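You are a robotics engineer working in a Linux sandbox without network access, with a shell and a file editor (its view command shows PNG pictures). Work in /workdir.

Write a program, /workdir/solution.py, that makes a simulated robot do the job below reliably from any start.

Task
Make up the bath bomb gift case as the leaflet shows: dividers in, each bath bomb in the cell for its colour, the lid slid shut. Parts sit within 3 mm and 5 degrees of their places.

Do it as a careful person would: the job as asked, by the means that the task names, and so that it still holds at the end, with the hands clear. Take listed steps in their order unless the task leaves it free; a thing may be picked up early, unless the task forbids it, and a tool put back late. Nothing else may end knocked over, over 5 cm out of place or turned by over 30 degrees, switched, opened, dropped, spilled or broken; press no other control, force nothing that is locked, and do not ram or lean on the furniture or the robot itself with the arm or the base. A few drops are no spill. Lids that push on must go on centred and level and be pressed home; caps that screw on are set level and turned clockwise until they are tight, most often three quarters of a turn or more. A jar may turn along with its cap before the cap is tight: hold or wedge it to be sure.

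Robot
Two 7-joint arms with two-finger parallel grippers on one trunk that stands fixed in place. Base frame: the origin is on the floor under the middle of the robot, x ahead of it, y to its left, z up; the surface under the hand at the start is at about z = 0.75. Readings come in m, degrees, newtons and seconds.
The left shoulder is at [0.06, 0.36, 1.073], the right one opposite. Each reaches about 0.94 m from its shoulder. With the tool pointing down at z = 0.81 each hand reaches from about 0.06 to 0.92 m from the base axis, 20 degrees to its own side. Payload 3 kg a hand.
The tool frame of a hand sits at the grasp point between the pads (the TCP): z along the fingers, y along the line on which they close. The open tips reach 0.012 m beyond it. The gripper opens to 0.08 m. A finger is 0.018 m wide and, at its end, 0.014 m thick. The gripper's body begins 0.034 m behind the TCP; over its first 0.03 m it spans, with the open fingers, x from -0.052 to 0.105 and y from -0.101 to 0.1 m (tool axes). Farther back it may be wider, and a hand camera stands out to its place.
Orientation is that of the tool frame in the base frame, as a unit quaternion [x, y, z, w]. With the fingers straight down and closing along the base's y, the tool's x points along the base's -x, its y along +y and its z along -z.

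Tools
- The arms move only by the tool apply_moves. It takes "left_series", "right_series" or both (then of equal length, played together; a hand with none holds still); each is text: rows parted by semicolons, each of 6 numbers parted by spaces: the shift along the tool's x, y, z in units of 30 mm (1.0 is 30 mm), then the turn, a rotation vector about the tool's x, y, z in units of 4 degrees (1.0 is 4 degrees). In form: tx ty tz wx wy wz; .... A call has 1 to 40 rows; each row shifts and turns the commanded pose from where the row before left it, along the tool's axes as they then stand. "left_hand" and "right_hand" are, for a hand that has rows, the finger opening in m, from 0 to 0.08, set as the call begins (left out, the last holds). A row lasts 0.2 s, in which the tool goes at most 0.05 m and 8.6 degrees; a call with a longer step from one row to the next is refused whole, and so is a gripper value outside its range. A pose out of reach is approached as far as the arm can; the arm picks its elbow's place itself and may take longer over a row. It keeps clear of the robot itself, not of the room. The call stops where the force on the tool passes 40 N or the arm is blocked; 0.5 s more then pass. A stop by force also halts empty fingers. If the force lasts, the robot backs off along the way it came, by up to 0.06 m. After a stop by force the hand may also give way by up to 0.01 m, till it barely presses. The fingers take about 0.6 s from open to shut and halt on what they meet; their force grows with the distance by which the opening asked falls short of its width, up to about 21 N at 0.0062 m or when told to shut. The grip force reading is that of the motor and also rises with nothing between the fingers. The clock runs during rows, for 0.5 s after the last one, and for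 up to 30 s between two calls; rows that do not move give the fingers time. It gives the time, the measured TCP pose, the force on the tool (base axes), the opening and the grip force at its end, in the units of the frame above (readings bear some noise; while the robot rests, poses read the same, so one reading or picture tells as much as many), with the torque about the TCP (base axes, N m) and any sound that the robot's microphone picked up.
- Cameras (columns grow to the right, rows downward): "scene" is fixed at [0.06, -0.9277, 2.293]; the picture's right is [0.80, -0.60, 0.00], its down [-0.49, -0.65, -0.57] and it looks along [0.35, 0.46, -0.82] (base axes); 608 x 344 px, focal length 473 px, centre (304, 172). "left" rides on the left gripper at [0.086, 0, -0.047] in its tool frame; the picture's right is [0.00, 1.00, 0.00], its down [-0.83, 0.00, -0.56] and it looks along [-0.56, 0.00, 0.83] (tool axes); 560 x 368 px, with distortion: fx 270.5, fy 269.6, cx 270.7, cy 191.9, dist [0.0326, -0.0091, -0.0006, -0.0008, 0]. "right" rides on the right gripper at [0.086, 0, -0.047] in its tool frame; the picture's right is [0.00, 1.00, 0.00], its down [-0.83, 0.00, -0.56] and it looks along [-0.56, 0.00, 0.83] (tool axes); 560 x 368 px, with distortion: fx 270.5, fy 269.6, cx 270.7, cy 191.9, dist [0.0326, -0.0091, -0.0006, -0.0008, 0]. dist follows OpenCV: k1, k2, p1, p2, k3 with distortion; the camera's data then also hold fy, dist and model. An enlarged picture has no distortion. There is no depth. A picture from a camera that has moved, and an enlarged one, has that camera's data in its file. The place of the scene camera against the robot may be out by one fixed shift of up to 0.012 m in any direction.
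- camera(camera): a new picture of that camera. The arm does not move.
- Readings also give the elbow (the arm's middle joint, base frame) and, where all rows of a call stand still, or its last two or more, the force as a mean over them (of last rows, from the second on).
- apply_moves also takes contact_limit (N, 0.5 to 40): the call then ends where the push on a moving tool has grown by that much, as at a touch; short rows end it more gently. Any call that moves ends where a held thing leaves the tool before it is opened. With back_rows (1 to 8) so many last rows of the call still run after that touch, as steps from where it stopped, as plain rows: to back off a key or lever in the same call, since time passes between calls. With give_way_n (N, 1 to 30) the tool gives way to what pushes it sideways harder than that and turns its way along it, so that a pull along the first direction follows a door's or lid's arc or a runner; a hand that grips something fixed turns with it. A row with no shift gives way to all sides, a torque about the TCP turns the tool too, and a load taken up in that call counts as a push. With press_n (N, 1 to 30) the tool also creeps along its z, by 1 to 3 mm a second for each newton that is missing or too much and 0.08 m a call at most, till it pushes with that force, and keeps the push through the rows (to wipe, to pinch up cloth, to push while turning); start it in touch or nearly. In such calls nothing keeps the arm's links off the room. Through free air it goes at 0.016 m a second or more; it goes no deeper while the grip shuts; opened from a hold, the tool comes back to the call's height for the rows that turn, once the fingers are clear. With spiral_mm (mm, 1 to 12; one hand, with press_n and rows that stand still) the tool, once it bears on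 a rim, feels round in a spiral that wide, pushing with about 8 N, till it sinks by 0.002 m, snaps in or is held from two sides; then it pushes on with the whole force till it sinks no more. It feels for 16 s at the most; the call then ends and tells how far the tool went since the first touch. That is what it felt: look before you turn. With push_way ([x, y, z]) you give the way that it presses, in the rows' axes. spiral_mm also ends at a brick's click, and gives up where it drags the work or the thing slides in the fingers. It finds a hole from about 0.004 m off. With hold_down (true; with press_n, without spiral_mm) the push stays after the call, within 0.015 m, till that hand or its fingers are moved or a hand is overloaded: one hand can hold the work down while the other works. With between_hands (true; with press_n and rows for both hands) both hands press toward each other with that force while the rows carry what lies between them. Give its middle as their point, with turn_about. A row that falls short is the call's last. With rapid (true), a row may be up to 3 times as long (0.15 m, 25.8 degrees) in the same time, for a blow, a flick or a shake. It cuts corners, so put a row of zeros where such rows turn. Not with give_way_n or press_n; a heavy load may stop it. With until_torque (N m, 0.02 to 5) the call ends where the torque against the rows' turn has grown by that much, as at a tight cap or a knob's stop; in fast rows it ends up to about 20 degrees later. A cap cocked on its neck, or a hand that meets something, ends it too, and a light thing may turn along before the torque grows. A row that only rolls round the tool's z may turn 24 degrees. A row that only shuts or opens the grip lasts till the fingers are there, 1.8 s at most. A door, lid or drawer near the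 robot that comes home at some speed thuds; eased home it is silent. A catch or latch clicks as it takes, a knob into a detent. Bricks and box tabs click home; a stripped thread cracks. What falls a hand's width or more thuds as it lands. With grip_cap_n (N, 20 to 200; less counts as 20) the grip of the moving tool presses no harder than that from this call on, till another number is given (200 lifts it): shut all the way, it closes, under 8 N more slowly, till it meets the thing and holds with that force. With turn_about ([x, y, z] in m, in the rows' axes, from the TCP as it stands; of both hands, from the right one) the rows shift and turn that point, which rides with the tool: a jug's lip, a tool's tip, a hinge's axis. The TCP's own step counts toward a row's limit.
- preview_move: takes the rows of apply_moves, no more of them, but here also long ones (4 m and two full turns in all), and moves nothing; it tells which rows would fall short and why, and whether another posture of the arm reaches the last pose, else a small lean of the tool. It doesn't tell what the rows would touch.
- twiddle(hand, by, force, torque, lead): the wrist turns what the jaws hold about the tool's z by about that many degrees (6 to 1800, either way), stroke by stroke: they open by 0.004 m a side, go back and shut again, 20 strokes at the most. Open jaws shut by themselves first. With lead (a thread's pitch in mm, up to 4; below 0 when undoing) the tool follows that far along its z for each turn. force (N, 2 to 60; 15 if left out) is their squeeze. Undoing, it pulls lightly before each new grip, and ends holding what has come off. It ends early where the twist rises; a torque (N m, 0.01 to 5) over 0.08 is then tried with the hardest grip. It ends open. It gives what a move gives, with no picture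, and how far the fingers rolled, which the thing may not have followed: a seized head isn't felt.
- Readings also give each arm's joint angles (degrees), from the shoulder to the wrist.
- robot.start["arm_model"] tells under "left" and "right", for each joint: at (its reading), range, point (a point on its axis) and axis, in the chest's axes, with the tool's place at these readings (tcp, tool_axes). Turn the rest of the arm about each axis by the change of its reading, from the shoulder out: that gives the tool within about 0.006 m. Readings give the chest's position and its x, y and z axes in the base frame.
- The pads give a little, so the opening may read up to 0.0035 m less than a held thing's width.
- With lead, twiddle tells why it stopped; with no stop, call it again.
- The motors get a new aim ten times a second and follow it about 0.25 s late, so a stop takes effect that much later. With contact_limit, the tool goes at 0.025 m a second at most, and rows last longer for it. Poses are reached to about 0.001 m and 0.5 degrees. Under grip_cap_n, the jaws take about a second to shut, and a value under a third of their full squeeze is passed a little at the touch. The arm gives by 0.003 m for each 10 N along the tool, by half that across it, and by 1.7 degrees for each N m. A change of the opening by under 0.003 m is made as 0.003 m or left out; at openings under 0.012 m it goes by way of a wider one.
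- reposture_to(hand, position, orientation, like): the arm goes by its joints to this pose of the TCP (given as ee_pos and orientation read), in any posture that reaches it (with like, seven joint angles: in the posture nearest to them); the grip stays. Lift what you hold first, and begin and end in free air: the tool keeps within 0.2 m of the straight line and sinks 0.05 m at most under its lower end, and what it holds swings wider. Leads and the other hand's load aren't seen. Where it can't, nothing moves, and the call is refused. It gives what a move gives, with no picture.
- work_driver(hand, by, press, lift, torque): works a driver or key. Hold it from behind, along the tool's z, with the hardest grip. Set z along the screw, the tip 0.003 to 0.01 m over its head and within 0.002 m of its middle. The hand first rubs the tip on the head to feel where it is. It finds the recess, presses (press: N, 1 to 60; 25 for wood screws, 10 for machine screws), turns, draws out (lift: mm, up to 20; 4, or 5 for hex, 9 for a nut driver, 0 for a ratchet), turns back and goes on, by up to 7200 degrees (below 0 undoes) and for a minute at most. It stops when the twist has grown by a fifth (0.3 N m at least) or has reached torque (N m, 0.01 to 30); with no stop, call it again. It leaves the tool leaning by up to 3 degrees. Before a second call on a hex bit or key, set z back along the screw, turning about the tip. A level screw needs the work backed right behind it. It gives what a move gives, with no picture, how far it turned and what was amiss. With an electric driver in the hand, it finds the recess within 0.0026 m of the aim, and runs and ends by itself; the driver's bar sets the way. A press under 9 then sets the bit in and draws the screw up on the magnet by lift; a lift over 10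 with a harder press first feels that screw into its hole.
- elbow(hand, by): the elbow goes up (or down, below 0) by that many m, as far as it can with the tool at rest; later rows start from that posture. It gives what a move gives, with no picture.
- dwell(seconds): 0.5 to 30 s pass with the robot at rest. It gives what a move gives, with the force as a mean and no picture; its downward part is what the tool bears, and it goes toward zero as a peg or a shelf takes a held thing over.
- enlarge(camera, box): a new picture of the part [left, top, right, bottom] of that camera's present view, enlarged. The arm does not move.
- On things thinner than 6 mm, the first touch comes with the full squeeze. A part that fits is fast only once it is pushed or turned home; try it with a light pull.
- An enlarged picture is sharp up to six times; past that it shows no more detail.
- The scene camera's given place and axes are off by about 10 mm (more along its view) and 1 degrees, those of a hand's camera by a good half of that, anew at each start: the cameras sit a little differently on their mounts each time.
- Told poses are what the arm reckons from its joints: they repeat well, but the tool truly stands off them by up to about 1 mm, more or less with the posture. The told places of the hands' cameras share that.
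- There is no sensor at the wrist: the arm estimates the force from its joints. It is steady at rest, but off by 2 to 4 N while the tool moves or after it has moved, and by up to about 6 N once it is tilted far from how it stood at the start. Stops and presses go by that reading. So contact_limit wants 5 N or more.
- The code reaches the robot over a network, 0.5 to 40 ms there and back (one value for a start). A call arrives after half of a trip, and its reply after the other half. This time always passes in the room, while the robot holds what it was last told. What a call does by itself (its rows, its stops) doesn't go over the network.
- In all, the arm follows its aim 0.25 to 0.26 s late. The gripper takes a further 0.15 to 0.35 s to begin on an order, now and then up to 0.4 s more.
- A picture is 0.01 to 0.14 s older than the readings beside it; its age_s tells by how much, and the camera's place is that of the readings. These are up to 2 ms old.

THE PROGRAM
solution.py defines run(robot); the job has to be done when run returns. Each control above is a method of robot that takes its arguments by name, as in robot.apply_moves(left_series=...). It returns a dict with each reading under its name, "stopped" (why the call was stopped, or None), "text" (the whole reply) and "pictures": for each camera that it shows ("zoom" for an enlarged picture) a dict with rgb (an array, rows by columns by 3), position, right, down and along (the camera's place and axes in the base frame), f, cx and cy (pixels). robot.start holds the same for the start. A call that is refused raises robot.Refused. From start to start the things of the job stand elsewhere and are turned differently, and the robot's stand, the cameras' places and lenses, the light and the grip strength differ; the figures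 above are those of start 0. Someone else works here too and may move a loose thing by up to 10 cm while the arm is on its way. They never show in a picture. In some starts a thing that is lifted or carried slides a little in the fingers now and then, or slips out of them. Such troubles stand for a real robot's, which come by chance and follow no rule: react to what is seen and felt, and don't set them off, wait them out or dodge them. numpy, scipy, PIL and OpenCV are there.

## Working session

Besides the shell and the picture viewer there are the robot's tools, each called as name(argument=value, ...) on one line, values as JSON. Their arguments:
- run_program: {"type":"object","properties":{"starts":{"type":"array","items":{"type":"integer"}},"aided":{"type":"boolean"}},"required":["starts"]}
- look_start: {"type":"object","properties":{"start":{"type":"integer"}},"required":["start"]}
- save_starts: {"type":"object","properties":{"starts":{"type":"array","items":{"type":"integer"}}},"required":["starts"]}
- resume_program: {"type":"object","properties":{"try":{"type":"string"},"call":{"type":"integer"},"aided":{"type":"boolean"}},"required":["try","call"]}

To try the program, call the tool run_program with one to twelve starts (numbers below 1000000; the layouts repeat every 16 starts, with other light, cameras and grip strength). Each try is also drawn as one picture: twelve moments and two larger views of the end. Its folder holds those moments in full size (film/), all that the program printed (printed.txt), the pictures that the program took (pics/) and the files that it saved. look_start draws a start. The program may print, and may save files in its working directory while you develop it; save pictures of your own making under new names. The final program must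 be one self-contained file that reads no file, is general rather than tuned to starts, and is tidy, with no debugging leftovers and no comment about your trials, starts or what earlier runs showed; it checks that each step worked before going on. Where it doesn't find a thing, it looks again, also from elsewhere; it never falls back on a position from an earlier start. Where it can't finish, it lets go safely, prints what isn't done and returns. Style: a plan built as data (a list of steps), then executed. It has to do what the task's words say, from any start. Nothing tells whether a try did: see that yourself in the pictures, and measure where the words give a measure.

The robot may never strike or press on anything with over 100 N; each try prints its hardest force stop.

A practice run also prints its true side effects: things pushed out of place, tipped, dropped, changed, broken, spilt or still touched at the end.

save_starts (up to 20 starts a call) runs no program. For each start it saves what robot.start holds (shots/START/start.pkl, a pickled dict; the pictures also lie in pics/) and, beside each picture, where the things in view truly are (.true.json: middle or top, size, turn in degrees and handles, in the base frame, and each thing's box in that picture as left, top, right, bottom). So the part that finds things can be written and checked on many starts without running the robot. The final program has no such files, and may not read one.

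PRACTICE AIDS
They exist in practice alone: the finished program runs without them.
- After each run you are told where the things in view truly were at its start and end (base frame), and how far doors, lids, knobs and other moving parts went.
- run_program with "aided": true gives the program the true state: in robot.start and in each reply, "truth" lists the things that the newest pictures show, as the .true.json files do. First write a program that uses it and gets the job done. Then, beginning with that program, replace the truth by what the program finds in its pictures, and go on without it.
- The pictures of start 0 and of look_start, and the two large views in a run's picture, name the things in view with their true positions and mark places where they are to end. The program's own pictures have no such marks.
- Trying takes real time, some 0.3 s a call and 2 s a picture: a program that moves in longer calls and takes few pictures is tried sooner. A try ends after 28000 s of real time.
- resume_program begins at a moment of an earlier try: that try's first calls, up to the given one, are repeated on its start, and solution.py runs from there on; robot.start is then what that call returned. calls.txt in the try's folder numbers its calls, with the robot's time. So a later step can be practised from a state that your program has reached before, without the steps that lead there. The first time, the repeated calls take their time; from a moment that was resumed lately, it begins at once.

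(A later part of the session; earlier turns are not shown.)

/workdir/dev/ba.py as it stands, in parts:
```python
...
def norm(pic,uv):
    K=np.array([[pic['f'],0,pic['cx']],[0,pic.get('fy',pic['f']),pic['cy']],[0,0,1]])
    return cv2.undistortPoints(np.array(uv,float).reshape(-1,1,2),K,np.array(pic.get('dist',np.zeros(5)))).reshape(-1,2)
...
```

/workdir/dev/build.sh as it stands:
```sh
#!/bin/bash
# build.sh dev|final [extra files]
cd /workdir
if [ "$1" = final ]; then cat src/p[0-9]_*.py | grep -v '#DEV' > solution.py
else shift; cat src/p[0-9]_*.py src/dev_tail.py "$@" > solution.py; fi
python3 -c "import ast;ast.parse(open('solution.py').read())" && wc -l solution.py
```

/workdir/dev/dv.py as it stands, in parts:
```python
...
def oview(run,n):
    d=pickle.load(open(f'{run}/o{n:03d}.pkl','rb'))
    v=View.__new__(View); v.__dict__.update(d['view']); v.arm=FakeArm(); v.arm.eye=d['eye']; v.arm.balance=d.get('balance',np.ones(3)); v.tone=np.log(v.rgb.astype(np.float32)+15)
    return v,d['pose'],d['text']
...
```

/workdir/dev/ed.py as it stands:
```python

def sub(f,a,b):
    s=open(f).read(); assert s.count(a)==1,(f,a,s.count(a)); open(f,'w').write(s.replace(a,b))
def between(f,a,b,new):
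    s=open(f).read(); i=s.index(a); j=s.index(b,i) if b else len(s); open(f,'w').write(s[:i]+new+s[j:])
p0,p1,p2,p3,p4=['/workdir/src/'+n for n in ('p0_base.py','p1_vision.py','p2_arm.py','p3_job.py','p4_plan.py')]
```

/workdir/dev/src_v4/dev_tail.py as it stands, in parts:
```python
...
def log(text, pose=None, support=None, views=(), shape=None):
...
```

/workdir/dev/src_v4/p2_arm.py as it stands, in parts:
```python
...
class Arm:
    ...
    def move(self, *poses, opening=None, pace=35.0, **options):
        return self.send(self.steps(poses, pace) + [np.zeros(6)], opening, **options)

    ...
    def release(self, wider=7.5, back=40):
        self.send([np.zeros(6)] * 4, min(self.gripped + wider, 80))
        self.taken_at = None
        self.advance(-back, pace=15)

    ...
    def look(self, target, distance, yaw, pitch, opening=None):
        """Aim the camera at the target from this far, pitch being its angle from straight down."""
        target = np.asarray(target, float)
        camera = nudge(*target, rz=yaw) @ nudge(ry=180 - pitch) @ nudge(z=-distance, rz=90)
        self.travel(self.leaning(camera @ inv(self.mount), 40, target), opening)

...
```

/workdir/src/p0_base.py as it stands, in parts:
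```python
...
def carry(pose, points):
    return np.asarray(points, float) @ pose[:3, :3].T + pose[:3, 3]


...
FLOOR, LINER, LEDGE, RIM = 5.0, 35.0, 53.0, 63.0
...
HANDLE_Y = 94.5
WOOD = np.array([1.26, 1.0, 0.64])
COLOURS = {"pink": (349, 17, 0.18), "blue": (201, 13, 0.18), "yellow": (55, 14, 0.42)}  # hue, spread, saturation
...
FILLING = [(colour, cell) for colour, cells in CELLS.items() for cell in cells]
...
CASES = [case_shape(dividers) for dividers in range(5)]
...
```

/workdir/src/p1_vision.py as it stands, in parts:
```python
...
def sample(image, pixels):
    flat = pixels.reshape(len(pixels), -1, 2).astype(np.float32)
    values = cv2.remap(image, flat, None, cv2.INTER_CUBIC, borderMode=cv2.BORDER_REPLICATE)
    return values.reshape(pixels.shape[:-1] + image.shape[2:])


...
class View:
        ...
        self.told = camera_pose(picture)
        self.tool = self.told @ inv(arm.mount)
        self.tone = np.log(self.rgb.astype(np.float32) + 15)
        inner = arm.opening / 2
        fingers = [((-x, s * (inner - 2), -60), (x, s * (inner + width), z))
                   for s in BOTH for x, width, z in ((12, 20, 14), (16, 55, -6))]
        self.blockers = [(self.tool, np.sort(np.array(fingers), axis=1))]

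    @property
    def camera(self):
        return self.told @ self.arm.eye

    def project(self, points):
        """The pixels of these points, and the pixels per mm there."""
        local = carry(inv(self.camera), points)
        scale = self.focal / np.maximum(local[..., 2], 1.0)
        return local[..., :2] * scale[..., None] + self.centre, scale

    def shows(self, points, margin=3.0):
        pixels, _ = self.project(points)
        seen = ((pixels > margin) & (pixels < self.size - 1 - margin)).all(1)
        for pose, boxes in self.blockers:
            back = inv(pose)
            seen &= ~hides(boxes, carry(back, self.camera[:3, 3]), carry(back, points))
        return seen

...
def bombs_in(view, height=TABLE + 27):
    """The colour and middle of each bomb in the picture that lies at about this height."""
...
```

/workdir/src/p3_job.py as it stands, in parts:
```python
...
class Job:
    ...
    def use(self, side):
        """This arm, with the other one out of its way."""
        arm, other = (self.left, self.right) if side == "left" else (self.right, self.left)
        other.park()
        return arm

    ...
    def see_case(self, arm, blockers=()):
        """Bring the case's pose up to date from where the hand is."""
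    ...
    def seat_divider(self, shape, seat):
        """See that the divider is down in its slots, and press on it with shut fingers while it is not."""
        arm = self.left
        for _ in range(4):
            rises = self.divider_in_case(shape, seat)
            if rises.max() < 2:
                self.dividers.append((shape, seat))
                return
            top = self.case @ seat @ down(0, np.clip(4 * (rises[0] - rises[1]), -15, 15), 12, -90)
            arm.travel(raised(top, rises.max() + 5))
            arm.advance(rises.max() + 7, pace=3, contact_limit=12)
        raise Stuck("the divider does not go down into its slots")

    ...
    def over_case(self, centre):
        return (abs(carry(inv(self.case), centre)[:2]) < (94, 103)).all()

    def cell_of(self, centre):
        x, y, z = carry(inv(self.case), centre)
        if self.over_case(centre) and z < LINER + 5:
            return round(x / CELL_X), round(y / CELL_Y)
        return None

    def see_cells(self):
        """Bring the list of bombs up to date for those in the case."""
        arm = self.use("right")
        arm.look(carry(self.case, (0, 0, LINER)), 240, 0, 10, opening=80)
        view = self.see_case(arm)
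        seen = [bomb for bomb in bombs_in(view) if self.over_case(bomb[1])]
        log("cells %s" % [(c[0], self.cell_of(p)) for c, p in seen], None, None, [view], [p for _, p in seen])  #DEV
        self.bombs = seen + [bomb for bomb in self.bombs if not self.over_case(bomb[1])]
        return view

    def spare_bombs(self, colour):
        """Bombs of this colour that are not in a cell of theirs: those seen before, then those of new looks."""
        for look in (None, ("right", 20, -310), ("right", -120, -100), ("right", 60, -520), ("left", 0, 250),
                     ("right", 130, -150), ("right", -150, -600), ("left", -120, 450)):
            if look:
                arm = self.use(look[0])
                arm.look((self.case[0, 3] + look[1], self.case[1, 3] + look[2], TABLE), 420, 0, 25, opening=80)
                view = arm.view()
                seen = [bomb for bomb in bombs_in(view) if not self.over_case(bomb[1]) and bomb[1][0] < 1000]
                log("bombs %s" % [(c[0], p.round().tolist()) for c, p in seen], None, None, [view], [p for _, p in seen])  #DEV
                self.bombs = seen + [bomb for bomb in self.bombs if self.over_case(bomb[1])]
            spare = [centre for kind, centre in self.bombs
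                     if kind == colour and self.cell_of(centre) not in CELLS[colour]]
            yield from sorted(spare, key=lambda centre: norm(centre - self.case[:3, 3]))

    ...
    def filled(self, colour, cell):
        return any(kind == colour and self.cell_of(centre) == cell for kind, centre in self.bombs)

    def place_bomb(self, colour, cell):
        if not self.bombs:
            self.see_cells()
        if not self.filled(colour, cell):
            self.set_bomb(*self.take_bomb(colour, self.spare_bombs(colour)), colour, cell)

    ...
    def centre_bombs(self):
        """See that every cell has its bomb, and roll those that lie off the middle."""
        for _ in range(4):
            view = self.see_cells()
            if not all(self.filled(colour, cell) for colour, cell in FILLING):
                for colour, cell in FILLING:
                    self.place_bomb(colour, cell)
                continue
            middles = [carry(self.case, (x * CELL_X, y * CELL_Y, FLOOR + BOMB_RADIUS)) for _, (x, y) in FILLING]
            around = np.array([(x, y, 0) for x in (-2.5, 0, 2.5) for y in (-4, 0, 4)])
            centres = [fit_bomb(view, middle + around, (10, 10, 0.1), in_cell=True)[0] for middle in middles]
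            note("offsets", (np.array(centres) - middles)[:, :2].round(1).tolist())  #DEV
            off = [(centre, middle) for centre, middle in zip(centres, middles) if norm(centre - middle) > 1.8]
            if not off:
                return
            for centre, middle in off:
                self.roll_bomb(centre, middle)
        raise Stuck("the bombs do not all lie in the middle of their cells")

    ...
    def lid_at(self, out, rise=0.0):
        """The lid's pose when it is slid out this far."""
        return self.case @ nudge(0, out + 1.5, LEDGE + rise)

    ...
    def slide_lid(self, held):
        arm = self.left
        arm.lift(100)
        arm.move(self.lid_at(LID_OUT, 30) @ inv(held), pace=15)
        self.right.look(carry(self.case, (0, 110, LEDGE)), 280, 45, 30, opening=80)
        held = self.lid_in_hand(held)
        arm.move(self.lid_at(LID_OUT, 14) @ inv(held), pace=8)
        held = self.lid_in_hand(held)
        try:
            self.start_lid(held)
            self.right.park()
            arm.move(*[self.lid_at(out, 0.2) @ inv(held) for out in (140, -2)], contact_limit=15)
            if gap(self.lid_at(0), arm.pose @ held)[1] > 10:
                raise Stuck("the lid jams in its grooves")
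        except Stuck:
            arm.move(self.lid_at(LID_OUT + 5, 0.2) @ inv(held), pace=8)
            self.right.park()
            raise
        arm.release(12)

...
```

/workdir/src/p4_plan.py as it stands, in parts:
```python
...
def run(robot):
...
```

```bash
cd /workdir; python3 - <<'E'
exec(open('/workdir/dev/ed.py').read())
between(p3,'    def see_cells(self):','    def spare_bombs','''    def see_cells(self):
        """Bring the list of bombs up to date for those in the case, looking twice unless all are seen."""
        arm = self.use("right")
        self.bombs = [bomb for bomb in self.bombs if not self.over_case(bomb[1])]
        for distance, yaw in ((240, 0), (270, 30)):
            arm.look(carry(self.case, (0, 0, LINER)), distance, yaw, 10, opening=80)
            view = self.see_case(arm)
            self.bombs += [(colour, centre) for colour, centre in bombs_in(view)
                           if self.over_case(centre) and all(norm(centre - other) > 30 for _, other in self.bombs)]
            log("cells %s" % [(c[0], self.cell_of(p)) for c, p in self.bombs], None, None, [view], [p for _, p in self.bombs])  #DEV
            if self.full:
                break
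        return view

''')
sub(p3,'''    def place_bomb(self, colour, cell):
''','''    @property
    def full(self):
        return all(self.filled(colour, cell) for colour, cell in FILLING)

    def place_bomb(self, colour, cell):
''')
sub(p3,'''        for _ in range(4):
            view = self.see_cells()
            if not all(self.filled(colour, cell) for colour, cell in FILLING):
''','''        for tolerance in (1.8, 1.8, 2.1, 2.5):
            view = self.see_cells()
            if not self.full:
''')
sub(p3,'''if norm(centre - middle) > 1.8]''','''if norm(centre - middle) > tolerance]''')
sub(p3,'''            arm.move(*[self.lid_at(out, 0.2) @ inv(held) for out in (140, -2)], contact_limit=15)
''','''            home = carry(held, (0, HANDLE_Y, 0))[1] - 3  # along the grooves the pads tell best where the handle is
            arm.move(*[self.lid_at(out, 0.2) @ inv(held) for out in (140, home)], contact_limit=15)
''')
E
cat > dev/t_det.py <<'E'
exec(open('/workdir/dev/dv.py').read())
import re
from multiprocessing import Pool
def one(run):
    L=open(run+'/log.txt').read(); out=[]
    cal=re.findall(r'^cal .*#(\d+)',L,re.M)
    if 'cells' not in L: return out
    vs=[oview(run,int(n)) for n in cal[-4:]]
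    gains=WOOD/np.mean([sample(w.rgb,w.project(carry(p,[(x, y, RIM) for x in range(-84, 85, 4) for y in range(-96, 97, 4)]))[0]) for w,p,_ in vs],axis=(0,1)); gains/=gains[1]
    N=[(t,int(n)) for t,n in re.findall(r'^(cells|bombs|bomb) .*#(\d+)',L,re.M)][:16]
    N+=[('after',int(n)) for n in re.findall(r'^release.*\n(?:   mv.*\n)+see_case.*#(\d+)',L,re.M)]
    tot=0
    for t,n in N:
        v,pose,_=oview(run,n)
        if not getattr(v,'truth',None): continue
        v.arm.balance=gains
        if t=='after':
            v.blockers=v.blockers[:1]+[(pose,CASES[4].boxes)]
        det=bombs_in(v)
        T=[(b['name'].split()[0],np.array(b['centre'])*1e3) for b in v.truth if 'bomb' in b['name']]
        for c,p in det:
            if p[0]<1000 and not any(c==k and norm(p-q)<12 for k,q in T): out.append((run[-11:],t,n,'FALSE',c,p.round()))
        if t=='after':
            tool=v.tool[:3,3]; k,q=min(T,key=lambda b:norm((b[1]-tool)[:2]-(-20 if tool[0]<pose[0,3]+5 and abs((tool[0]-pose[0,3])+16)<8 else 0,0))); T=[(k,q)]
        if t=='bomb': T=[min(T,key=lambda b:norm(b[1]-pose[:3,3]))]
        if t=='cells': T=[b for b in T if norm(b[1]-oview(run,n-1)[1][:3,3])<95]
        if t=='bombs': T=[b for b in T if v.shows(b[1]+np.array([(20,0,0),(-20,0,0),(0,20,0),(0,-20,0)])).all() and norm(b[1]-[q for q in v.truth if 'case' in q['name']][0]['centre']*np.array(1e3))>95] if any('case' in q['name'] for q in v.truth) else []
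        for k,q in T:
            tot+=1
            if not any(c==k and norm(p-q)<12 for c,p in det): out.append((run[-11:],t,n,'MISS',k,q.round()))
    return out+[tot]
if __name__=='__main__':
    if len(sys.argv)>1: COLOURS['yellow']=(float(sys.argv[1])+14,14,0.42)
    R=Pool(8).map(one,sorted(glob.glob('/workdir/runs/02[468]_start*')))
    print('total',sum(r[-1] for r in R if r))
    for r in R:
        for x in r[:-1]: print(*x)
E
nproc; time python3 dev/t_det.py
```

```text
2
total 1170
024_start34 after 64 FALSE blue [ 744. -181.  775.]
024_start34 after 68 FALSE pink [690.  17. 773.]
024_start34 after 76 FALSE blue [690.  93. 774.]
024_start34 after 80 FALSE pink [689.  10. 776.]
024_start34 after 84 FALSE pink [693.  17. 773.]
024_start48 after 57 FALSE pink [ 730. -115.  774.]
024_start48 after 65 FALSE blue [736. -36. 772.]
024_start48 after 69 FALSE blue [ 607. -191.  777.]
024_start48 after 69 FALSE blue [735. -51. 771.]
024_start48 after 73 FALSE pink [ 732. -114.  776.]
024_start49 bombs 43 FALSE yellow [ 507. -206.  792.]
024_start49 bombs 43 MISS yellow [ 508. -208.  780.]
024_start49 after 67 FALSE blue [691. 186. 772.]
024_start49 after 75 FALSE pink [682. 109. 774.]
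024_start50 cells 81 FALSE yellow [696.  87. 768.]
024_start50 cells 81 MISS yellow [692.  80. 777.]
024_start50 after 53 FALSE pink [760.  25. 777.]
024_start50 after 53 FALSE blue [ 745. -186.  775.]
024_start50 after 57 FALSE pink [762.  19. 775.]
024_start50 after 65 FALSE blue [765.  92. 776.]
024_start50 after 69 FALSE pink [761.  14. 775.]
024_start50 after 69 FALSE blue [764.  82. 773.]
024_start50 after 73 FALSE pink [765.  19. 774.]
024_start51 after 49 FALSE pink [744.  47. 775.]
024_start51 after 53 FALSE pink [741.  55. 775.]
024_start51 after 65 FALSE blue [746. 130. 772.]
024_start51 after 69 FALSE pink [741.  43. 776.]
024_start51 after 69 FALSE blue [742. 114. 773.]
024_start51 after 73 FALSE pink [743.  49. 775.]
024_start51 after 73 FALSE blue [738. 118. 776.]
024_start52 after 59 FALSE blue [732. -80. 777.]
024_start52 after 75 FALSE pink [692. 116. 773.]
024_start53 after 61 FALSE pink [675.   6. 777.]
024_start53 after 65 FALSE blue [734. 135. 774.]
024_start53 after 73 FALSE pink [736.  62. 774.]
024_start54 after 63 FALSE blue [667.  30. 776.]
024_start55 bomb 42 FALSE blue [ 657. -140.  777.]
024_start55 after 65 FALSE blue [722. 142. 775.]
024_start55 after 69 FALSE blue [725. 134. 774.]
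024_start55 after 73 FALSE pink [727.  72. 776.]
024_start56 bomb 42 FALSE blue [ 696. -170.  777.]
024_start56 after 65 FALSE blue [768.  88. 774.]
024_start56 after 69 FALSE pink [764.   9. 774.]
024_start56 after 69 FALSE blue [765.  77. 773.]
026_start16 after 53 FALSE pink [ 730. -108.  775.]
026_start16 after 57 FALSE pink [ 732. -113.  774.]
026_start16 after 65 FALSE blue [732. -40. 774.]
026_start16 after 69 FALSE pink [ 731. -119.  776.]
026_start16 after 69 FALSE blue [732. -52. 773.]
026_start16 after 73 FALSE pink [ 733. -114.  775.]
026_start16 after 73 FALSE yellow [670. -46. 772.]
026_start17 after 53 FALSE pink [705.  98. 776.]
026_start17 after 57 FALSE pink [706.  92. 775.]
026_start17 after 61 FALSE yellow [972. 109. 777.]
026_start17 after 65 FALSE blue [711. 170. 771.]
026_start17 after 73 FALSE pink [710.  92. 773.]
026_start20 after 53 FALSE blue [739. -84. 777.]
026_start20 after 57 FALSE pink [691. 112. 774.]
026_start20 after 57 FALSE blue [734. -85. 777.]
026_start20 after 65 FALSE blue [690. 183. 776.]
026_start20 after 73 FALSE pink [693. 113. 774.]
026_start23 after 53 FALSE pink [727.  75. 774.]
026_start23 after 65 FALSE blue [730. 146. 773.]
026_start23 after 73 FALSE pink [726.  70. 775.]
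026_start26 after 65 FALSE blue [742. -25. 776.]
026_start26 after 69 FALSE blue [ 621. -171.  777.]
026_start26 after 73 FALSE pink [745. -94. 774.]
026_start31 after 53 FALSE pink [746. -89. 774.]
026_start31 after 57 FALSE pink [746. -97. 775.]
026_start31 after 65 FALSE blue [748. -18. 772.]
026_start31 after 73 FALSE pink [746. -96. 777.]
028_start57 after 59 FALSE pink [716.  83. 775.]
028_start57 after 67 FALSE pink [714.  89. 774.]
028_start57 after 75 FALSE pink [718.  96. 776.]
028_start57 after 75 FALSE blue [717. 163. 776.]
028_start57 after 79 FALSE pink [651.  17. 775.]
028_start57 after 79 FALSE pink [712.  83. 778.]
028_start57 after 79 FALSE blue [718. 153. 774.]
028_start57 after 83 FALSE pink [715.  89. 775.]
028_start58 after 54 FALSE pink [743. -90. 774.]
028_start58 after 54 FALSE blue [ 795. -289.  772.]
028_start58 after 58 FALSE pink [744. -95. 772.]
028_start58 after 58 FALSE blue [ 790. -298.  777.]
028_start58 after 66 FALSE pink [622. -21. 776.]
028_start58 after 66 FALSE blue [743. -24. 776.]
028_start58 after 70 FALSE pink [ 743. -101.  773.]
028_start58 after 70 FALSE blue [744. -35. 774.]
028_start58 after 74 FALSE pink [745. -95. 775.]
028_start59 after 49 FALSE pink [668. 115. 774.]
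028_start59 after 53 FALSE pink [666. 122. 774.]
028_start59 after 57 FALSE pink [667. 115. 774.]
028_start59 after 65 FALSE blue [663. 192. 772.]
028_start59 after 69 FALSE pink [669. 109. 773.]
028_start59 after 69 FALSE blue [659. 178. 773.]
028_start59 after 73 FALSE pink [669. 116. 774.]
028_start60 after 53 FALSE pink [738.  58. 773.]
028_start60 after 57 FALSE pink [738.  49. 776.]
028_start60 after 65 FALSE pink [741.  58. 775.]
028_start60 after 65 FALSE blue [741. 125. 774.]
028_start60 after 69 FALSE pink [736.  45. 779.]
028_start60 after 73 FALSE pink [740.  49. 773.]
028_start61 after 63 FALSE blue [658. 183. 775.]
028_start61 after 71 FALSE pink [659. 111. 774.]
028_start62 after 57 FALSE pink [ 739. -102.  774.]
028_start62 after 65 FALSE blue [738. -29. 774.]
028_start62 after 69 FALSE pink [ 739. -112.  776.]
028_start62 after 69 FALSE blue [ 617. -177.  776.]
028_start62 after 73 FALSE pink [ 741. -103.  774.]
028_start63 after 53 FALSE pink [614. -21. 777.]
028_start63 after 65 FALSE blue [745. -22. 774.]
028_start64 after 53 FALSE pink [ 733. -108.  774.]
028_start64 after 65 FALSE blue [731. -41. 776.]
028_start64 after 69 FALSE blue [ 609. -191.  775.]
028_start64 after 73 FALSE pink [ 739. -114.  774.]
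028_start65 bombs 74 FALSE blue [699. 168. 777.]
028_start65 after 65 FALSE blue [706. 164. 776.]
028_start66 after 65 FALSE blue [760.  87. 776.]
028_start66 after 69 FALSE pink [759.   7. 776.]
028_start66 after 73 FALSE pink [762.  15. 774.]
028_start67 after 49 FALSE pink [740.  45. 775.]
028_start67 after 53 FALSE pink [740.  56. 775.]
028_start67 after 65 FALSE pink [739.  52. 777.]
028_start67 after 65 FALSE blue [741. 119. 777.]
028_start67 after 69 FALSE pink [737.  44. 775.]
028_start67 after 73 FALSE pink [739.  49. 775.]
028_start68 after 53 FALSE blue [734. -85. 777.]
028_start68 after 73 FALSE pink [631.  44. 770.]
028_start68 after 73 FALSE pink [691. 111. 775.]
real	0m25.843s
user	0m49.809s
sys	0m1.124s
```

```bash
cd /workdir; dev/build.sh dev
```

```text
1293 solution.py
```

run_program(starts=[58,65,50,74,78,79,80,69,70,71,72,73], aided=true)

```text
start 58: the program ran to its end; ended at 509 s after 384 calls; force stops 0; side effects: none; picture: runs/030_start58/film.png
truly, at the start (base frame, m): wooden gift case middle [0.802, -0.096, 0.781], turned -92.0 degrees; long divider middle [0.869, 0.165, 0.77], turned -90.0 degrees; short divider middle [0.925, 0.165, 0.77], turned -90.0 degrees; long divider middle [0.841, 0.165, 0.77], turned -90.0 degrees; short divider middle [0.897, 0.165, 0.77], turned -90.0 degrees; pink bath bomb middle [0.648, -0.281, 0.78], turned -89.0 degrees; pink bath bomb middle [0.649, -0.347, 0.78], turned -89.0 degrees; yellow bath bomb middle [0.651, -0.413, 0.78], turned -89.0 degrees; blue bath bomb middle [0.714, -0.28, 0.78], turned -89.0 degrees; yellow bath bomb middle [0.715, -0.346, 0.78], turned -89.0 degrees; pink bath bomb middle [0.725, -0.493, 0.772], turned -154.0 degrees; blue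 bath bomb middle [0.78, -0.278, 0.78], turned -89.0 degrees; blue bath bomb middle [0.781, -0.344, 0.78], turned -89.0 degrees; yellow bath bomb middle [0.849, -0.512, 0.772], turned 169.0 degrees; sliding lid middle [0.725, 0.168, 0.782], turned -90.0 degrees; white kit tray middle [0.715, -0.346, 0.759], turned -89.0 degrees
truly, at the end (base frame, m): wooden gift case middle [0.687, -0.096, 0.781], turned -90.0 degrees; long divider middle [0.658, -0.096, 0.771], turned -90.0 degrees; short divider middle [0.687, -0.064, 0.771], turned 0.0 degrees; long divider middle [0.715, -0.096, 0.771], turned -90.0 degrees; short divider middle [0.686, -0.127, 0.771], turned 0.0 degrees; pink bath bomb middle [0.743, -0.096, 0.777], turned -143.0 degrees; pink bath bomb middle [0.63, -0.033, 0.777], turned -59.0 degrees; yellow bath bomb middle [0.63, -0.095, 0.777], turned -90.0 degrees; blue bath bomb middle [0.687, -0.095, 0.777], turned -149.0 degrees; yellow bath bomb middle [0.687, -0.033, 0.777], turned -89.0 degrees; pink bath bomb middle [0.687, -0.158, 0.777], turned -155.0 degrees; blue bath bomb middle [0.743, -0.033, 0.777], turned -63.0 degrees; blue bath bomb middle [0.63, -0.157, 0.777], turned -89.0 degrees; yellow bath bomb middle [0.742, -0.158, 0.777], turned 168.0 degrees; sliding lid middle [0.687, -0.094, 0.813], turned -90.0 degrees; white kit tray middle [0.716, -0.345, 0.759], turned -88.0 degrees

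start 65: the program ran to its end; ended at 489 s after 386 calls; force stops 0; side effects: none; picture: runs/030_start65/film.png
truly, at the start (base frame, m): wooden gift case middle [0.662, 0.093, 0.781], turned -92.0 degrees; long divider middle [0.715, 0.358, 0.77], turned -93.0 degrees; short divider middle [0.771, 0.355, 0.77], turned -93.0 degrees; long divider middle [0.687, 0.359, 0.77], turned -93.0 degrees; short divider middle [0.743, 0.357, 0.77], turned -93.0 degrees; pink bath bomb middle [0.513, -0.076, 0.78], turned -92.0 degrees; pink bath bomb middle [0.511, -0.142, 0.78], turned -92.0 degrees; yellow bath bomb middle [0.508, -0.207, 0.78], turned -92.0 degrees; blue bath bomb middle [0.579, -0.078, 0.78], turned -92.0 degrees; yellow bath bomb middle [0.576, -0.144, 0.78], turned -92.0 degrees; pink bath bomb middle [0.567, -0.289, 0.772], turned -28.0 degrees; blue bath bomb middle [0.645, -0.081, 0.78], turned -92.0 degrees; blue bath bomb middle [0.642, -0.147, 0.78], turned -92.0 degrees; yellow bath bomb middle [0.64, -0.213, 0.78], turned -92.0 degrees; sliding lid middle [0.572, 0.367, 0.782], turned -93.0 degrees; white kit tray middle [0.576, -0.144, 0.759], turned -92.0 degrees
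truly, at the end (base frame, m): wooden gift case middle [0.64, 0.092, 0.781], turned -90.0 degrees; long divider middle [0.612, 0.092, 0.771], turned -90.0 degrees; short divider middle [0.64, 0.124, 0.771], turned 0.0 degrees; long divider middle [0.668, 0.092, 0.771], turned -90.0 degrees; short divider middle [0.641, 0.061, 0.771], turned 0.0 degrees; pink bath bomb middle [0.697, 0.093, 0.777], turned -117.0 degrees; pink bath bomb middle [0.583, 0.154, 0.777], turned -127.0 degrees; yellow bath bomb middle [0.697, 0.031, 0.777], turned -92.0 degrees; blue bath bomb middle [0.697, 0.155, 0.777], turned -117.0 degrees; yellow bath bomb middle [0.64, 0.155, 0.777], turned -92.0 degrees; pink bath bomb middle [0.641, 0.029, 0.777], turned -28.0 degrees; blue bath bomb middle [0.64, 0.092, 0.777], turned -117.0 degrees; blue bath bomb middle [0.584, 0.03, 0.777], turned -117.0 degrees; yellow bath bomb middle [0.584, 0.092, 0.777], turned -92.0 degrees; sliding lid middle [0.64, 0.094, 0.813], turned -90.0 degrees; grey kit tray middle [0.597, 0.362, 0.761], turned -92.0 degrees

start 50: the program ran to its end; ended at 500 s after 387 calls; force stops 0; side effects: none; picture: runs/030_start50/film.png
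truly, at the start (base frame, m): wooden gift case middle [0.76, 0.016, 0.781], turned -88.0 degrees; long divider middle [0.769, 0.265, 0.77], turned -90.0 degrees; short divider middle [0.825, 0.265, 0.77], turned -90.0 degrees; long divider middle [0.741, 0.265, 0.77], turned -90.0 degrees; short divider middle [0.797, 0.265, 0.77], turned -90.0 degrees; pink bath bomb middle [0.603, -0.179, 0.78], turned -89.0 degrees; pink bath bomb middle [0.605, -0.245, 0.78], turned -89.0 degrees; yellow bath bomb middle [0.606, -0.31, 0.78], turned -89.0 degrees; blue bath bomb middle [0.669, -0.177, 0.78], turned -89.0 degrees; yellow bath bomb middle [0.616, -0.412, 0.772], turned 32.0 degrees; pink bath bomb middle [0.734, -0.409, 0.772], turned -75.0 degrees; blue bath bomb middle [0.735, -0.175, 0.78], turned -89.0 degrees; blue bath bomb middle [0.737, -0.241, 0.78], turned -89.0 degrees; yellow bath bomb middle [0.738, -0.307, 0.78], turned -89.0 degrees; sliding lid middle [0.625, 0.267, 0.782], turned -90.0 degrees; grey kit tray middle [0.685, 0.265, 0.761], turned -90.0 degrees
truly, at the end (base frame, m): wooden gift case middle [0.693, 0.015, 0.781], turned -90.0 degrees; long divider middle [0.665, 0.015, 0.771], turned -90.0 degrees; short divider middle [0.693, 0.046, 0.771], turned 0.0 degrees; long divider middle [0.721, 0.015, 0.771], turned -90.0 degrees; short divider middle [0.693, -0.016, 0.771], turned 0.0 degrees; pink bath bomb middle [0.749, 0.016, 0.777], turned -58.0 degrees; pink bath bomb middle [0.636, 0.078, 0.777], turned -58.0 degrees; yellow bath bomb middle [0.636, 0.015, 0.777], turned -88.0 degrees; blue bath bomb middle [0.749, 0.078, 0.777], turned -88.0 degrees; yellow bath bomb middle [0.75, -0.047, 0.777], turned 32.0 degrees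; pink bath bomb middle [0.693, -0.047, 0.777], turned -75.0 degrees; blue bath bomb middle [0.694, 0.015, 0.777], turned -58.0 degrees; blue bath bomb middle [0.637, -0.047, 0.777], turned -63.0 degrees; yellow bath bomb middle [0.693, 0.078, 0.777], turned -88.0 degrees; sliding lid middle [0.694, 0.017, 0.813], turned -90.0 degrees; grey kit tray middle [0.653, 0.265, 0.761], turned -90.0 degrees

start 74: the program ran to its end; ended at 481 s after 367 calls; force stops 0; side effects: none; picture: runs/030_start74/film.png
truly, at the start (base frame, m): wooden gift case middle [0.802, -0.096, 0.781], turned -92.0 degrees; long divider middle [0.869, 0.165, 0.77], turned -90.0 degrees; short divider middle [0.925, 0.165, 0.77], turned -90.0 degrees; long divider middle [0.841, 0.165, 0.77], turned -90.0 degrees; short divider middle [0.897, 0.165, 0.77], turned -90.0 degrees; pink bath bomb middle [0.648, -0.281, 0.78], turned -89.0 degrees; pink bath bomb middle [0.649, -0.347, 0.78], turned -89.0 degrees; yellow bath bomb middle [0.651, -0.413, 0.78], turned -89.0 degrees; blue bath bomb middle [0.714, -0.28, 0.78], turned -89.0 degrees; yellow bath bomb middle [0.715, -0.346, 0.78], turned -89.0 degrees; pink bath bomb middle [0.725, -0.493, 0.772], turned -154.0 degrees; blue bath bomb middle [0.78, -0.278, 0.78], turned -89.0 degrees; blue bath bomb middle [0.781, -0.344, 0.78], turned -89.0 degrees; yellow bath bomb middle [0.849, -0.512, 0.772], turned 169.0 degrees; sliding lid middle [0.725, 0.167, 0.782], turned -90.0 degrees; white kit tray middle [0.715, -0.346, 0.759], turned -89.0 degrees
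truly, at the end (base frame, m): wooden gift case middle [0.687, -0.098, 0.781], turned -90.0 degrees; long divider middle [0.659, -0.098, 0.771], turned -90.0 degrees; short divider middle [0.687, -0.067, 0.771], turned 0.0 degrees; long divider middle [0.715, -0.099, 0.771], turned -90.0 degrees; short divider middle [0.687, -0.13, 0.771], turned 0.0 degrees; pink bath bomb middle [0.745, -0.101, 0.777], turned -58.0 degrees; pink bath bomb middle [0.632, -0.038, 0.777], turned -58.0 degrees; yellow bath bomb middle [0.631, -0.1, 0.777], turned -89.0 degrees; blue bath bomb middle [0.687, -0.1, 0.777], turned -119.0 degrees; yellow bath bomb middle [0.688, -0.038, 0.777], turned -89.0 degrees; pink bath bomb middle [0.687, -0.162, 0.777], turned -154.0 degrees; blue bath bomb middle [0.745, -0.037, 0.777], turned -63.0 degrees; blue bath bomb middle [0.63, -0.162, 0.777], turned -89.0 degrees; yellow bath bomb middle [0.744, -0.163, 0.777], turned 169.0 degrees; sliding lid middle [0.687, -0.097, 0.813], turned -90.0 degrees; white kit tray middle [0.715, -0.347, 0.759], turned -89.0 degrees

start 78: the program ran to its end; ended at 470 s after 357 calls; force stops 0; side effects: none; picture: runs/030_start78/film.png
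truly, at the start (base frame, m): wooden gift case middle [0.732, -0.101, 0.781], turned -98.0 degrees; long divider middle [0.766, 0.183, 0.77], turned -88.0 degrees; short divider middle [0.822, 0.184, 0.77], turned -88.0 degrees; long divider middle [0.738, 0.182, 0.77], turned -88.0 degrees; short divider middle [0.794, 0.183, 0.77], turned -88.0 degrees; pink bath bomb middle [0.565, -0.306, 0.78], turned -92.0 degrees; pink bath bomb middle [0.562, -0.372, 0.78], turned -92.0 degrees; yellow bath bomb middle [0.56, -0.438, 0.78], turned -92.0 degrees; blue bath bomb middle [0.631, -0.309, 0.78], turned -92.0 degrees; yellow bath bomb middle [0.667, -0.571, 0.772], turned -166.0 degrees; pink bath bomb middle [0.626, -0.44, 0.78], turned -92.0 degrees; blue bath bomb middle [0.697, -0.311, 0.78], turned -92.0 degrees; blue bath bomb middle [0.694, -0.377, 0.78], turned -92.0 degrees; yellow bath bomb middle [0.692, -0.443, 0.78], turned -92.0 degrees; sliding lid middle [0.622, 0.181, 0.782], turned -88.0 degrees; white kit tray middle [0.628, -0.374, 0.759], turned -92.0 degrees
truly, at the end (base frame, m): wooden gift case middle [0.686, -0.102, 0.781], turned -90.0 degrees; long divider middle [0.657, -0.102, 0.771], turned -89.0 degrees; short divider middle [0.686, -0.07, 0.771], turned 1.0 degrees; long divider middle [0.714, -0.102, 0.771], turned -89.0 degrees; short divider middle [0.686, -0.133, 0.771], turned 1.0 degrees; pink bath bomb middle [0.743, -0.101, 0.777], turned -122.0 degrees; pink bath bomb middle [0.629, -0.039, 0.777], turned -122.0 degrees; yellow bath bomb middle [0.63, -0.102, 0.777], turned -92.0 degrees; blue bath bomb middle [0.742, -0.038, 0.777], turned -91.0 degrees; yellow bath bomb middle [0.743, -0.163, 0.777], turned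 -166.0 degrees; pink bath bomb middle [0.686, -0.165, 0.777], turned -92.0 degrees; blue bath bomb middle [0.686, -0.102, 0.777], turned -62.0 degrees; blue bath bomb middle [0.63, -0.164, 0.777], turned -117.0 degrees; yellow bath bomb middle [0.685, -0.04, 0.777], turned -92.0 degrees; sliding lid middle [0.687, -0.101, 0.813], turned -90.0 degrees; white kit tray middle [0.628, -0.371, 0.759], turned -92.0 degrees

start 79: the program ran to its end; ended at 475 s after 362 calls; force stops 0; side effects: none; picture: runs/030_start79/film.png
truly, at the start (base frame, m): wooden gift case middle [0.71, -0.096, 0.781], turned -93.0 degrees; long divider middle [0.768, 0.198, 0.77], turned -87.0 degrees; short divider middle [0.824, 0.201, 0.77], turned -87.0 degrees; long divider middle [0.74, 0.196, 0.77], turned -87.0 degrees; short divider middle [0.796, 0.199, 0.77], turned -87.0 degrees; pink bath bomb middle [0.562, -0.279, 0.78], turned -86.0 degrees; pink bath bomb middle [0.567, -0.345, 0.78], turned -86.0 degrees; yellow bath bomb middle [0.572, -0.41, 0.78], turned -86.0 degrees; blue bath bomb middle [0.628, -0.274, 0.78], turned -86.0 degrees; yellow bath bomb middle [0.619, -0.503, 0.772], turned 127.0 degrees; pink bath bomb middle [0.638, -0.405, 0.78], turned -86.0 degrees; blue bath bomb middle [0.694, -0.269, 0.78], turned -86.0 degrees; blue bath bomb middle [0.699, -0.334, 0.78], turned -86.0 degrees; yellow bath bomb middle [0.749, -0.509, 0.772], turned -70.0 degrees; sliding lid middle [0.624, 0.191, 0.782], turned -87.0 degrees; white kit tray middle [0.633, -0.34, 0.759], turned -86.0 degrees
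truly, at the end (base frame, m): wooden gift case middle [0.688, -0.097, 0.781], turned -89.0 degrees; long divider middle [0.66, -0.097, 0.771], turned -89.0 degrees; short divider middle [0.688, -0.065, 0.771], turned 1.0 degrees; long divider middle [0.716, -0.097, 0.771], turned -89.0 degrees; short divider middle [0.688, -0.128, 0.771], turned 1.0 degrees; pink bath bomb middle [0.745, -0.097, 0.777], turned -121.0 degrees; pink bath bomb middle [0.63, -0.034, 0.777], turned -55.0 degrees; yellow bath bomb middle [0.688, -0.034, 0.777], turned -84.0 degrees; blue bath bomb middle [0.743, -0.034, 0.777], turned -135.0 degrees; yellow bath bomb middle [0.631, -0.098, 0.777], turned 127.0 degrees; pink bath bomb middle [0.688, -0.158, 0.777], turned -85.0 degrees; blue bath bomb middle [0.688, -0.097, 0.777], turned -85.0 degrees; blue bath bomb middle [0.632, -0.16, 0.777], turned -85.0 degrees; yellow bath bomb middle [0.745, -0.158, 0.777], turned -70.0 degrees; sliding lid middle [0.688, -0.095, 0.813], turned -89.0 degrees; white kit tray middle [0.633, -0.332, 0.759], turned -85.0 degrees

start 80: the program ran to its end; ended at 456 s after 359 calls; force stops 0; side effects: none; picture: runs/030_start80/film.png
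truly, at the start (base frame, m): wooden gift case middle [0.753, -0.115, 0.781], turned -90.0 degrees; long divider middle [0.769, 0.165, 0.77], turned -90.0 degrees; short divider middle [0.825, 0.165, 0.77], turned -90.0 degrees; long divider middle [0.741, 0.165, 0.77], turned -90.0 degrees; short divider middle [0.797, 0.165, 0.77], turned -90.0 degrees; pink bath bomb middle [0.584, -0.283, 0.78], turned -90.0 degrees; pink bath bomb middle [0.584, -0.349, 0.78], turned -90.0 degrees; yellow bath bomb middle [0.584, -0.415, 0.78], turned -90.0 degrees; blue bath bomb middle [0.65, -0.283, 0.78], turned -90.0 degrees; yellow bath bomb middle [0.65, -0.349, 0.78], turned -90.0 degrees; pink bath bomb middle [0.65, -0.415, 0.78], turned -90.0 degrees; blue bath bomb middle [0.716, -0.284, 0.78], turned -90.0 degrees; blue bath bomb middle [0.716, -0.416, 0.78], turned 153.0 degrees; yellow bath bomb middle [0.689, -0.521, 0.772], turned 134.0 degrees; sliding lid middle [0.625, 0.167, 0.782], turned -90.0 degrees; white kit tray middle [0.65, -0.349, 0.759], turned -90.0 degrees
truly, at the end (base frame, m): wooden gift case middle [0.675, -0.115, 0.781], turned -90.0 degrees; long divider middle [0.647, -0.115, 0.771], turned -90.0 degrees; short divider middle [0.675, -0.084, 0.771], turned 0.0 degrees; long divider middle [0.703, -0.115, 0.771], turned -90.0 degrees; short divider middle [0.675, -0.146, 0.771], turned 0.0 degrees; pink bath bomb middle [0.731, -0.116, 0.777], turned -120.0 degrees; pink bath bomb middle [0.618, -0.052, 0.777], turned -120.0 degrees; yellow bath bomb middle [0.619, -0.115, 0.777], turned -89.0 degrees; blue bath bomb middle [0.675, -0.115, 0.777], turned -115.0 degrees; yellow bath bomb middle [0.676, -0.052, 0.777], turned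 -90.0 degrees; pink bath bomb middle [0.676, -0.177, 0.777], turned -60.0 degrees; blue bath bomb middle [0.732, -0.052, 0.777], turned -90.0 degrees; blue bath bomb middle [0.619, -0.178, 0.777], turned 154.0 degrees; yellow bath bomb middle [0.732, -0.178, 0.777], turned 135.0 degrees; sliding lid middle [0.676, -0.114, 0.813], turned -90.0 degrees; white kit tray middle [0.651, -0.344, 0.759], turned -90.0 degrees

start 69: the program ran to its end; ended at 476 s after 372 calls; force stops 0; side effects: none; picture: runs/030_start69/film.png
truly, at the start (base frame, m): wooden gift case middle [0.724, 0.061, 0.781], turned -90.0 degrees; long divider middle [0.773, 0.333, 0.77], turned -88.0 degrees; short divider middle [0.829, 0.334, 0.77], turned -88.0 degrees; long divider middle [0.745, 0.332, 0.77], turned -88.0 degrees; short divider middle [0.801, 0.333, 0.77], turned -88.0 degrees; pink bath bomb middle [0.593, -0.12, 0.78], turned -94.0 degrees; pink bath bomb middle [0.589, -0.186, 0.78], turned -94.0 degrees; yellow bath bomb middle [0.585, -0.252, 0.78], turned -94.0 degrees; blue bath bomb middle [0.659, -0.124, 0.78], turned -94.0 degrees; yellow bath bomb middle [0.655, -0.19, 0.78], turned -94.0 degrees; pink bath bomb middle [0.715, -0.358, 0.772], turned -122.0 degrees; blue bath bomb middle [0.725, -0.128, 0.78], turned -94.0 degrees; blue bath bomb middle [0.72, -0.194, 0.78], turned -94.0 degrees; yellow bath bomb middle [0.716, -0.26, 0.78], turned -94.0 degrees; sliding lid middle [0.629, 0.331, 0.782], turned -88.0 degrees; grey kit tray middle [0.689, 0.33, 0.761], turned -88.0 degrees
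truly, at the end (base frame, m): wooden gift case middle [0.662, 0.052, 0.781], turned -88.0 degrees; long divider middle [0.634, 0.051, 0.771], turned -88.0 degrees; short divider middle [0.661, 0.083, 0.771], turned 2.0 degrees; long divider middle [0.691, 0.053, 0.771], turned -88.0 degrees; short divider middle [0.664, 0.021, 0.771], turned 2.0 degrees; pink bath bomb middle [0.719, 0.055, 0.777], turned -116.0 degrees; pink bath bomb middle [0.604, 0.113, 0.777], turned -117.0 degrees; yellow bath bomb middle [0.605, 0.05, 0.777], turned -91.0 degrees; blue bath bomb middle [0.662, 0.053, 0.777], turned -117.0 degrees; yellow bath bomb middle [0.66, 0.115, 0.777], turned -92.0 degrees; pink bath bomb middle [0.665, -0.01, 0.777], turned -120.0 degrees; blue bath bomb middle [0.717, 0.117, 0.777], turned -117.0 degrees; blue bath bomb middle [0.609, -0.011, 0.777], turned -117.0 degrees; yellow bath bomb middle [0.721, -0.008, 0.777], turned -92.0 degrees; sliding lid middle [0.662, 0.054, 0.813], turned -88.0 degrees; grey kit tray middle [0.654, 0.33, 0.761], turned -88.0 degrees

start 70: the program ran to its end; ended at 468 s after 362 calls; force stops 0; side effects: none; picture: runs/030_start70/film.png
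truly, at the start (base frame, m): wooden gift case middle [0.595, -0.041, 0.781], turned -91.0 degrees; long divider middle [0.676, 0.214, 0.77], turned -89.0 degrees; short divider middle [0.732, 0.215, 0.77], turned -89.0 degrees; long divider middle [0.648, 0.214, 0.77], turned -89.0 degrees; short divider middle [0.704, 0.215, 0.77], turned -89.0 degrees; pink bath bomb middle [0.492, -0.226, 0.78], turned -87.0 degrees; pink bath bomb middle [0.495, -0.292, 0.78], turned -87.0 degrees; yellow bath bomb middle [0.499, -0.358, 0.78], turned -87.0 degrees; blue bath bomb middle [0.558, -0.223, 0.78], turned -87.0 degrees; yellow bath bomb middle [0.574, -0.473, 0.772], turned 66.0 degrees; pink bath bomb middle [0.564, -0.355, 0.78], turned -87.0 degrees; blue bath bomb middle [0.624, -0.22, 0.78], turned -87.0 degrees; blue bath bomb middle [0.627, -0.286, 0.78], turned -87.0 degrees; yellow bath bomb middle [0.63, -0.352, 0.78], turned -87.0 degrees; sliding lid middle [0.532, 0.214, 0.782], turned -89.0 degrees; white kit tray middle [0.561, -0.289, 0.759], turned -87.0 degrees
truly, at the end (base frame, m): wooden gift case middle [0.595, -0.042, 0.781], turned -91.0 degrees; long divider middle [0.567, -0.041, 0.771], turned -91.0 degrees; short divider middle [0.595, -0.011, 0.771], turned -1.0 degrees; long divider middle [0.623, -0.043, 0.771], turned -91.0 degrees; short divider middle [0.594, -0.073, 0.771], turned -1.0 degrees; pink bath bomb middle [0.652, -0.043, 0.777], turned -118.0 degrees; pink bath bomb middle [0.539, 0.021, 0.777], turned -58.0 degrees; yellow bath bomb middle [0.538, -0.042, 0.777], turned -88.0 degrees; blue bath bomb middle [0.653, 0.019, 0.777], turned -88.0 degrees; yellow bath bomb middle [0.651, -0.106, 0.777], turned 65.0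 degrees; pink bath bomb middle [0.593, -0.104, 0.777], turned -89.0 degrees; blue bath bomb middle [0.596, -0.042, 0.777], turned -153.0 degrees; blue bath bomb middle [0.536, -0.103, 0.777], turned -68.0 degrees; yellow bath bomb middle [0.596, 0.02, 0.777], turned -88.0 degrees; sliding lid middle [0.595, -0.041, 0.813], turned -91.0 degrees; white kit tray middle [0.56, -0.287, 0.759], turned -87.0 degrees

start 71: the program ran to its end; ended at 190 s after 155 calls; force stops 0; side effects: none; picture: runs/030_start71/film.png
truly, at the start (base frame, m): wooden gift case middle [0.724, 0.069, 0.781], turned -75.0 degrees; long divider middle [0.767, 0.352, 0.77], turned -87.0 degrees; short divider middle [0.823, 0.355, 0.77], turned -87.0 degrees; long divider middle [0.739, 0.351, 0.77], turned -87.0 degrees; short divider middle [0.795, 0.354, 0.77], turned -87.0 degrees; pink bath bomb middle [0.579, -0.134, 0.78], turned -90.0 degrees; pink bath bomb middle [0.579, -0.2, 0.78], turned -90.0 degrees; yellow bath bomb middle [0.579, -0.266, 0.78], turned -90.0 degrees; blue bath bomb middle [0.645, -0.134, 0.78], turned -90.0 degrees; yellow bath bomb middle [0.645, -0.2, 0.78], turned -90.0 degrees; pink bath bomb middle [0.645, -0.266, 0.78], turned -90.0 degrees; blue bath bomb middle [0.711, -0.134, 0.78], turned -90.0 degrees; blue bath bomb middle [0.689, -0.369, 0.772], turned 100.0 degrees; yellow bath bomb middle [0.711, -0.266, 0.78], turned -90.0 degrees; sliding lid middle [0.623, 0.347, 0.782], turned -87.0 degrees; grey kit tray middle [0.683, 0.348, 0.761], turned -87.0 degrees
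truly, at the end (base frame, m): wooden gift case middle [0.764, 0.353, 0.819], turned -87.0 degrees; long divider middle [0.737, 0.352, 0.831], turned -86.0 degrees; short divider middle [0.793, 0.356, 0.77], turned -87.0 degrees; long divider middle [0.792, 0.355, 0.807], turned -87.0 degrees; short divider middle [0.765, 0.354, 0.77], turned -87.0 degrees; pink bath bomb middle [0.579, -0.134, 0.78], turned -90.0 degrees; pink bath bomb middle [0.579, -0.2, 0.78], turned -90.0 degrees; yellow bath bomb middle [0.579, -0.266, 0.78], turned -90.0 degrees; blue bath bomb middle [0.645, -0.134, 0.78], turned -90.0 degrees; yellow bath bomb middle [0.645, -0.2, 0.78], turned -90.0 degrees; pink bath bomb middle [0.645, -0.266, 0.78], turned -90.0 degrees; blue bath bomb middle [0.711, -0.134, 0.78], turned -90.0 degrees; blue bath bomb middle [0.689, -0.369, 0.772], turned 100.0 degrees; yellow bath bomb middle [0.711, -0.266, 0.78], turned -90.0 degrees; sliding lid middle [0.591, 0.346, 0.782], turned -87.0 degrees; grey kit tray middle [0.652, 0.347, 0.761], turned -87.0 degrees
fit the near long divider: the divider met something on its way down
fit the near long divider: the case was not found
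fit the near long divider: the case was not found
fit the near long divider: the case was not found
fit the near long divider: the case was not found
Not done: fit the near long divider; fit the right short divider; fit the left short divider; put a pink bomb in cell (1, 0); put a pink bomb in cell (-1, 1); put a pink bomb in cell (0, -1); put a blue bomb in cell (0, 0); put a blue bomb in cell (1, 1); put a blue bomb in cell (-1, -1); put a yellow bomb in cell (0, 1); put a yellow bomb in cell (-1, 0); put a yellow bomb in cell (1, -1); check all the cells; slide the lid shut; push the tray back

start 72: the program ran to its end; ended at 488 s after 371 calls; force stops 0; side effects: none; picture: runs/030_start72/film.png
truly, at the start (base frame, m): wooden gift case middle [0.781, 0.014, 0.781], turned -90.0 degrees; long divider middle [0.817, 0.261, 0.77], turned -89.0 degrees; short divider middle [0.873, 0.262, 0.77], turned -89.0 degrees; long divider middle [0.789, 0.26, 0.77], turned -89.0 degrees; short divider middle [0.845, 0.261, 0.77], turned -89.0 degrees; pink bath bomb middle [0.619, -0.164, 0.78], turned -91.0 degrees; pink bath bomb middle [0.618, -0.23, 0.78], turned -91.0 degrees; yellow bath bomb middle [0.618, -0.296, 0.78], turned -91.0 degrees; blue bath bomb middle [0.685, -0.164, 0.78], turned -91.0 degrees; yellow bath bomb middle [0.68, -0.418, 0.772], turned -125.0 degrees; pink bath bomb middle [0.797, -0.415, 0.772], turned 44.0 degrees; blue bath bomb middle [0.751, -0.165, 0.78], turned -91.0 degrees; blue bath bomb middle [0.75, -0.231, 0.78], turned -91.0 degrees; yellow bath bomb middle [0.75, -0.297, 0.78], turned -91.0 degrees; sliding lid middle [0.673, 0.261, 0.782], turned -89.0 degrees; grey kit tray middle [0.733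, 0.26, 0.761], turned -89.0 degrees
truly, at the end (base frame, m): wooden gift case middle [0.695, 0.012, 0.781], turned -90.0 degrees; long divider middle [0.666, 0.013, 0.771], turned -90.0 degrees; short divider middle [0.695, 0.044, 0.771], turned 0.0 degrees; long divider middle [0.723, 0.013, 0.771], turned -90.0 degrees; short divider middle [0.695, -0.018, 0.771], turned 0.0 degrees; pink bath bomb middle [0.751, 0.013, 0.777], turned -115.0 degrees; pink bath bomb middle [0.638, 0.076, 0.777], turned -120.0 degrees; yellow bath bomb middle [0.639, 0.012, 0.777], turned -90.0 degrees; blue bath bomb middle [0.695, 0.013, 0.777], turned -91.0 degrees; yellow bath bomb middle [0.752, -0.05, 0.777], turned -125.0 degrees; pink bath bomb middle [0.695, -0.049, 0.777], turned 45.0 degrees; blue bath bomb middle [0.75, 0.076, 0.777], turned -154.0 degrees; blue bath bomb middle [0.638, -0.049, 0.777], turned -61.0 degrees; yellow bath bomb middle [0.694, 0.076, 0.777], turned -90.0 degrees; sliding lid middle [0.694, 0.014, 0.813], turned -90.0 degrees; grey kit tray middle [0.698, 0.26, 0.761], turned -89.0 degrees

start 73: the program ran to its end; ended at 465 s after 367 calls; force stops 0; side effects: none; picture: runs/030_start73/film.png
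truly, at the start (base frame, m): wooden gift case middle [0.761, 0.091, 0.781], turned -84.0 degrees; long divider middle [0.815, 0.35, 0.77], turned -92.0 degrees; short divider middle [0.871, 0.348, 0.77], turned -92.0 degrees; long divider middle [0.787, 0.351, 0.77], turned -92.0 degrees; short divider middle [0.843, 0.349, 0.77], turned -92.0 degrees; pink bath bomb middle [0.625, -0.13, 0.78], turned -85.0 degrees; pink bath bomb middle [0.631, -0.195, 0.78], turned -85.0 degrees; yellow bath bomb middle [0.637, -0.261, 0.78], turned -85.0 degrees; blue bath bomb middle [0.691, -0.124, 0.78], turned -85.0 degrees; yellow bath bomb middle [0.697, -0.189, 0.78], turned -85.0 degrees; pink bath bomb middle [0.703, -0.255, 0.78], turned -85.0 degrees; blue bath bomb middle [0.757, -0.118, 0.78], turned -85.0 degrees; blue bath bomb middle [0.763, -0.184, 0.78], turned -85.0 degrees; yellow bath bomb middle [0.708, -0.367, 0.772], turned 83.0 degrees; sliding lid middle [0.671, 0.358, 0.782], turned -92.0 degrees; white kit tray middle [0.697, -0.189, 0.759], turned -85.0 degrees
truly, at the end (base frame, m): wooden gift case middle [0.639, 0.089, 0.781], turned -90.0 degrees; long divider middle [0.611, 0.089, 0.771], turned -90.0 degrees; short divider middle [0.639, 0.121, 0.771], turned 1.0 degrees; long divider middle [0.668, 0.09, 0.771], turned -90.0 degrees; short divider middle [0.639, 0.058, 0.771], turned 0.0 degrees; pink bath bomb middle [0.697, 0.089, 0.777], turned -60.0 degrees; pink bath bomb middle [0.583, 0.152, 0.777], turned -55.0 degrees; yellow bath bomb middle [0.584, 0.09, 0.777], turned -84.0 degrees; blue bath bomb middle [0.64, 0.089, 0.777], turned -59.0 degrees; yellow bath bomb middle [0.64, 0.153, 0.777], turned -84.0 degrees; pink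 bath bomb middle [0.64, 0.028, 0.777], turned -59.0 degrees; blue bath bomb middle [0.696, 0.153, 0.777], turned -64.0 degrees; blue bath bomb middle [0.584, 0.027, 0.777], turned -85.0 degrees; yellow bath bomb middle [0.697, 0.027, 0.777], turned 82.0 degrees; sliding lid middle [0.639, 0.091, 0.813], turned -90.0 degrees; grey kit tray middle [0.697, 0.353, 0.761], turned -92.0 degrees
```

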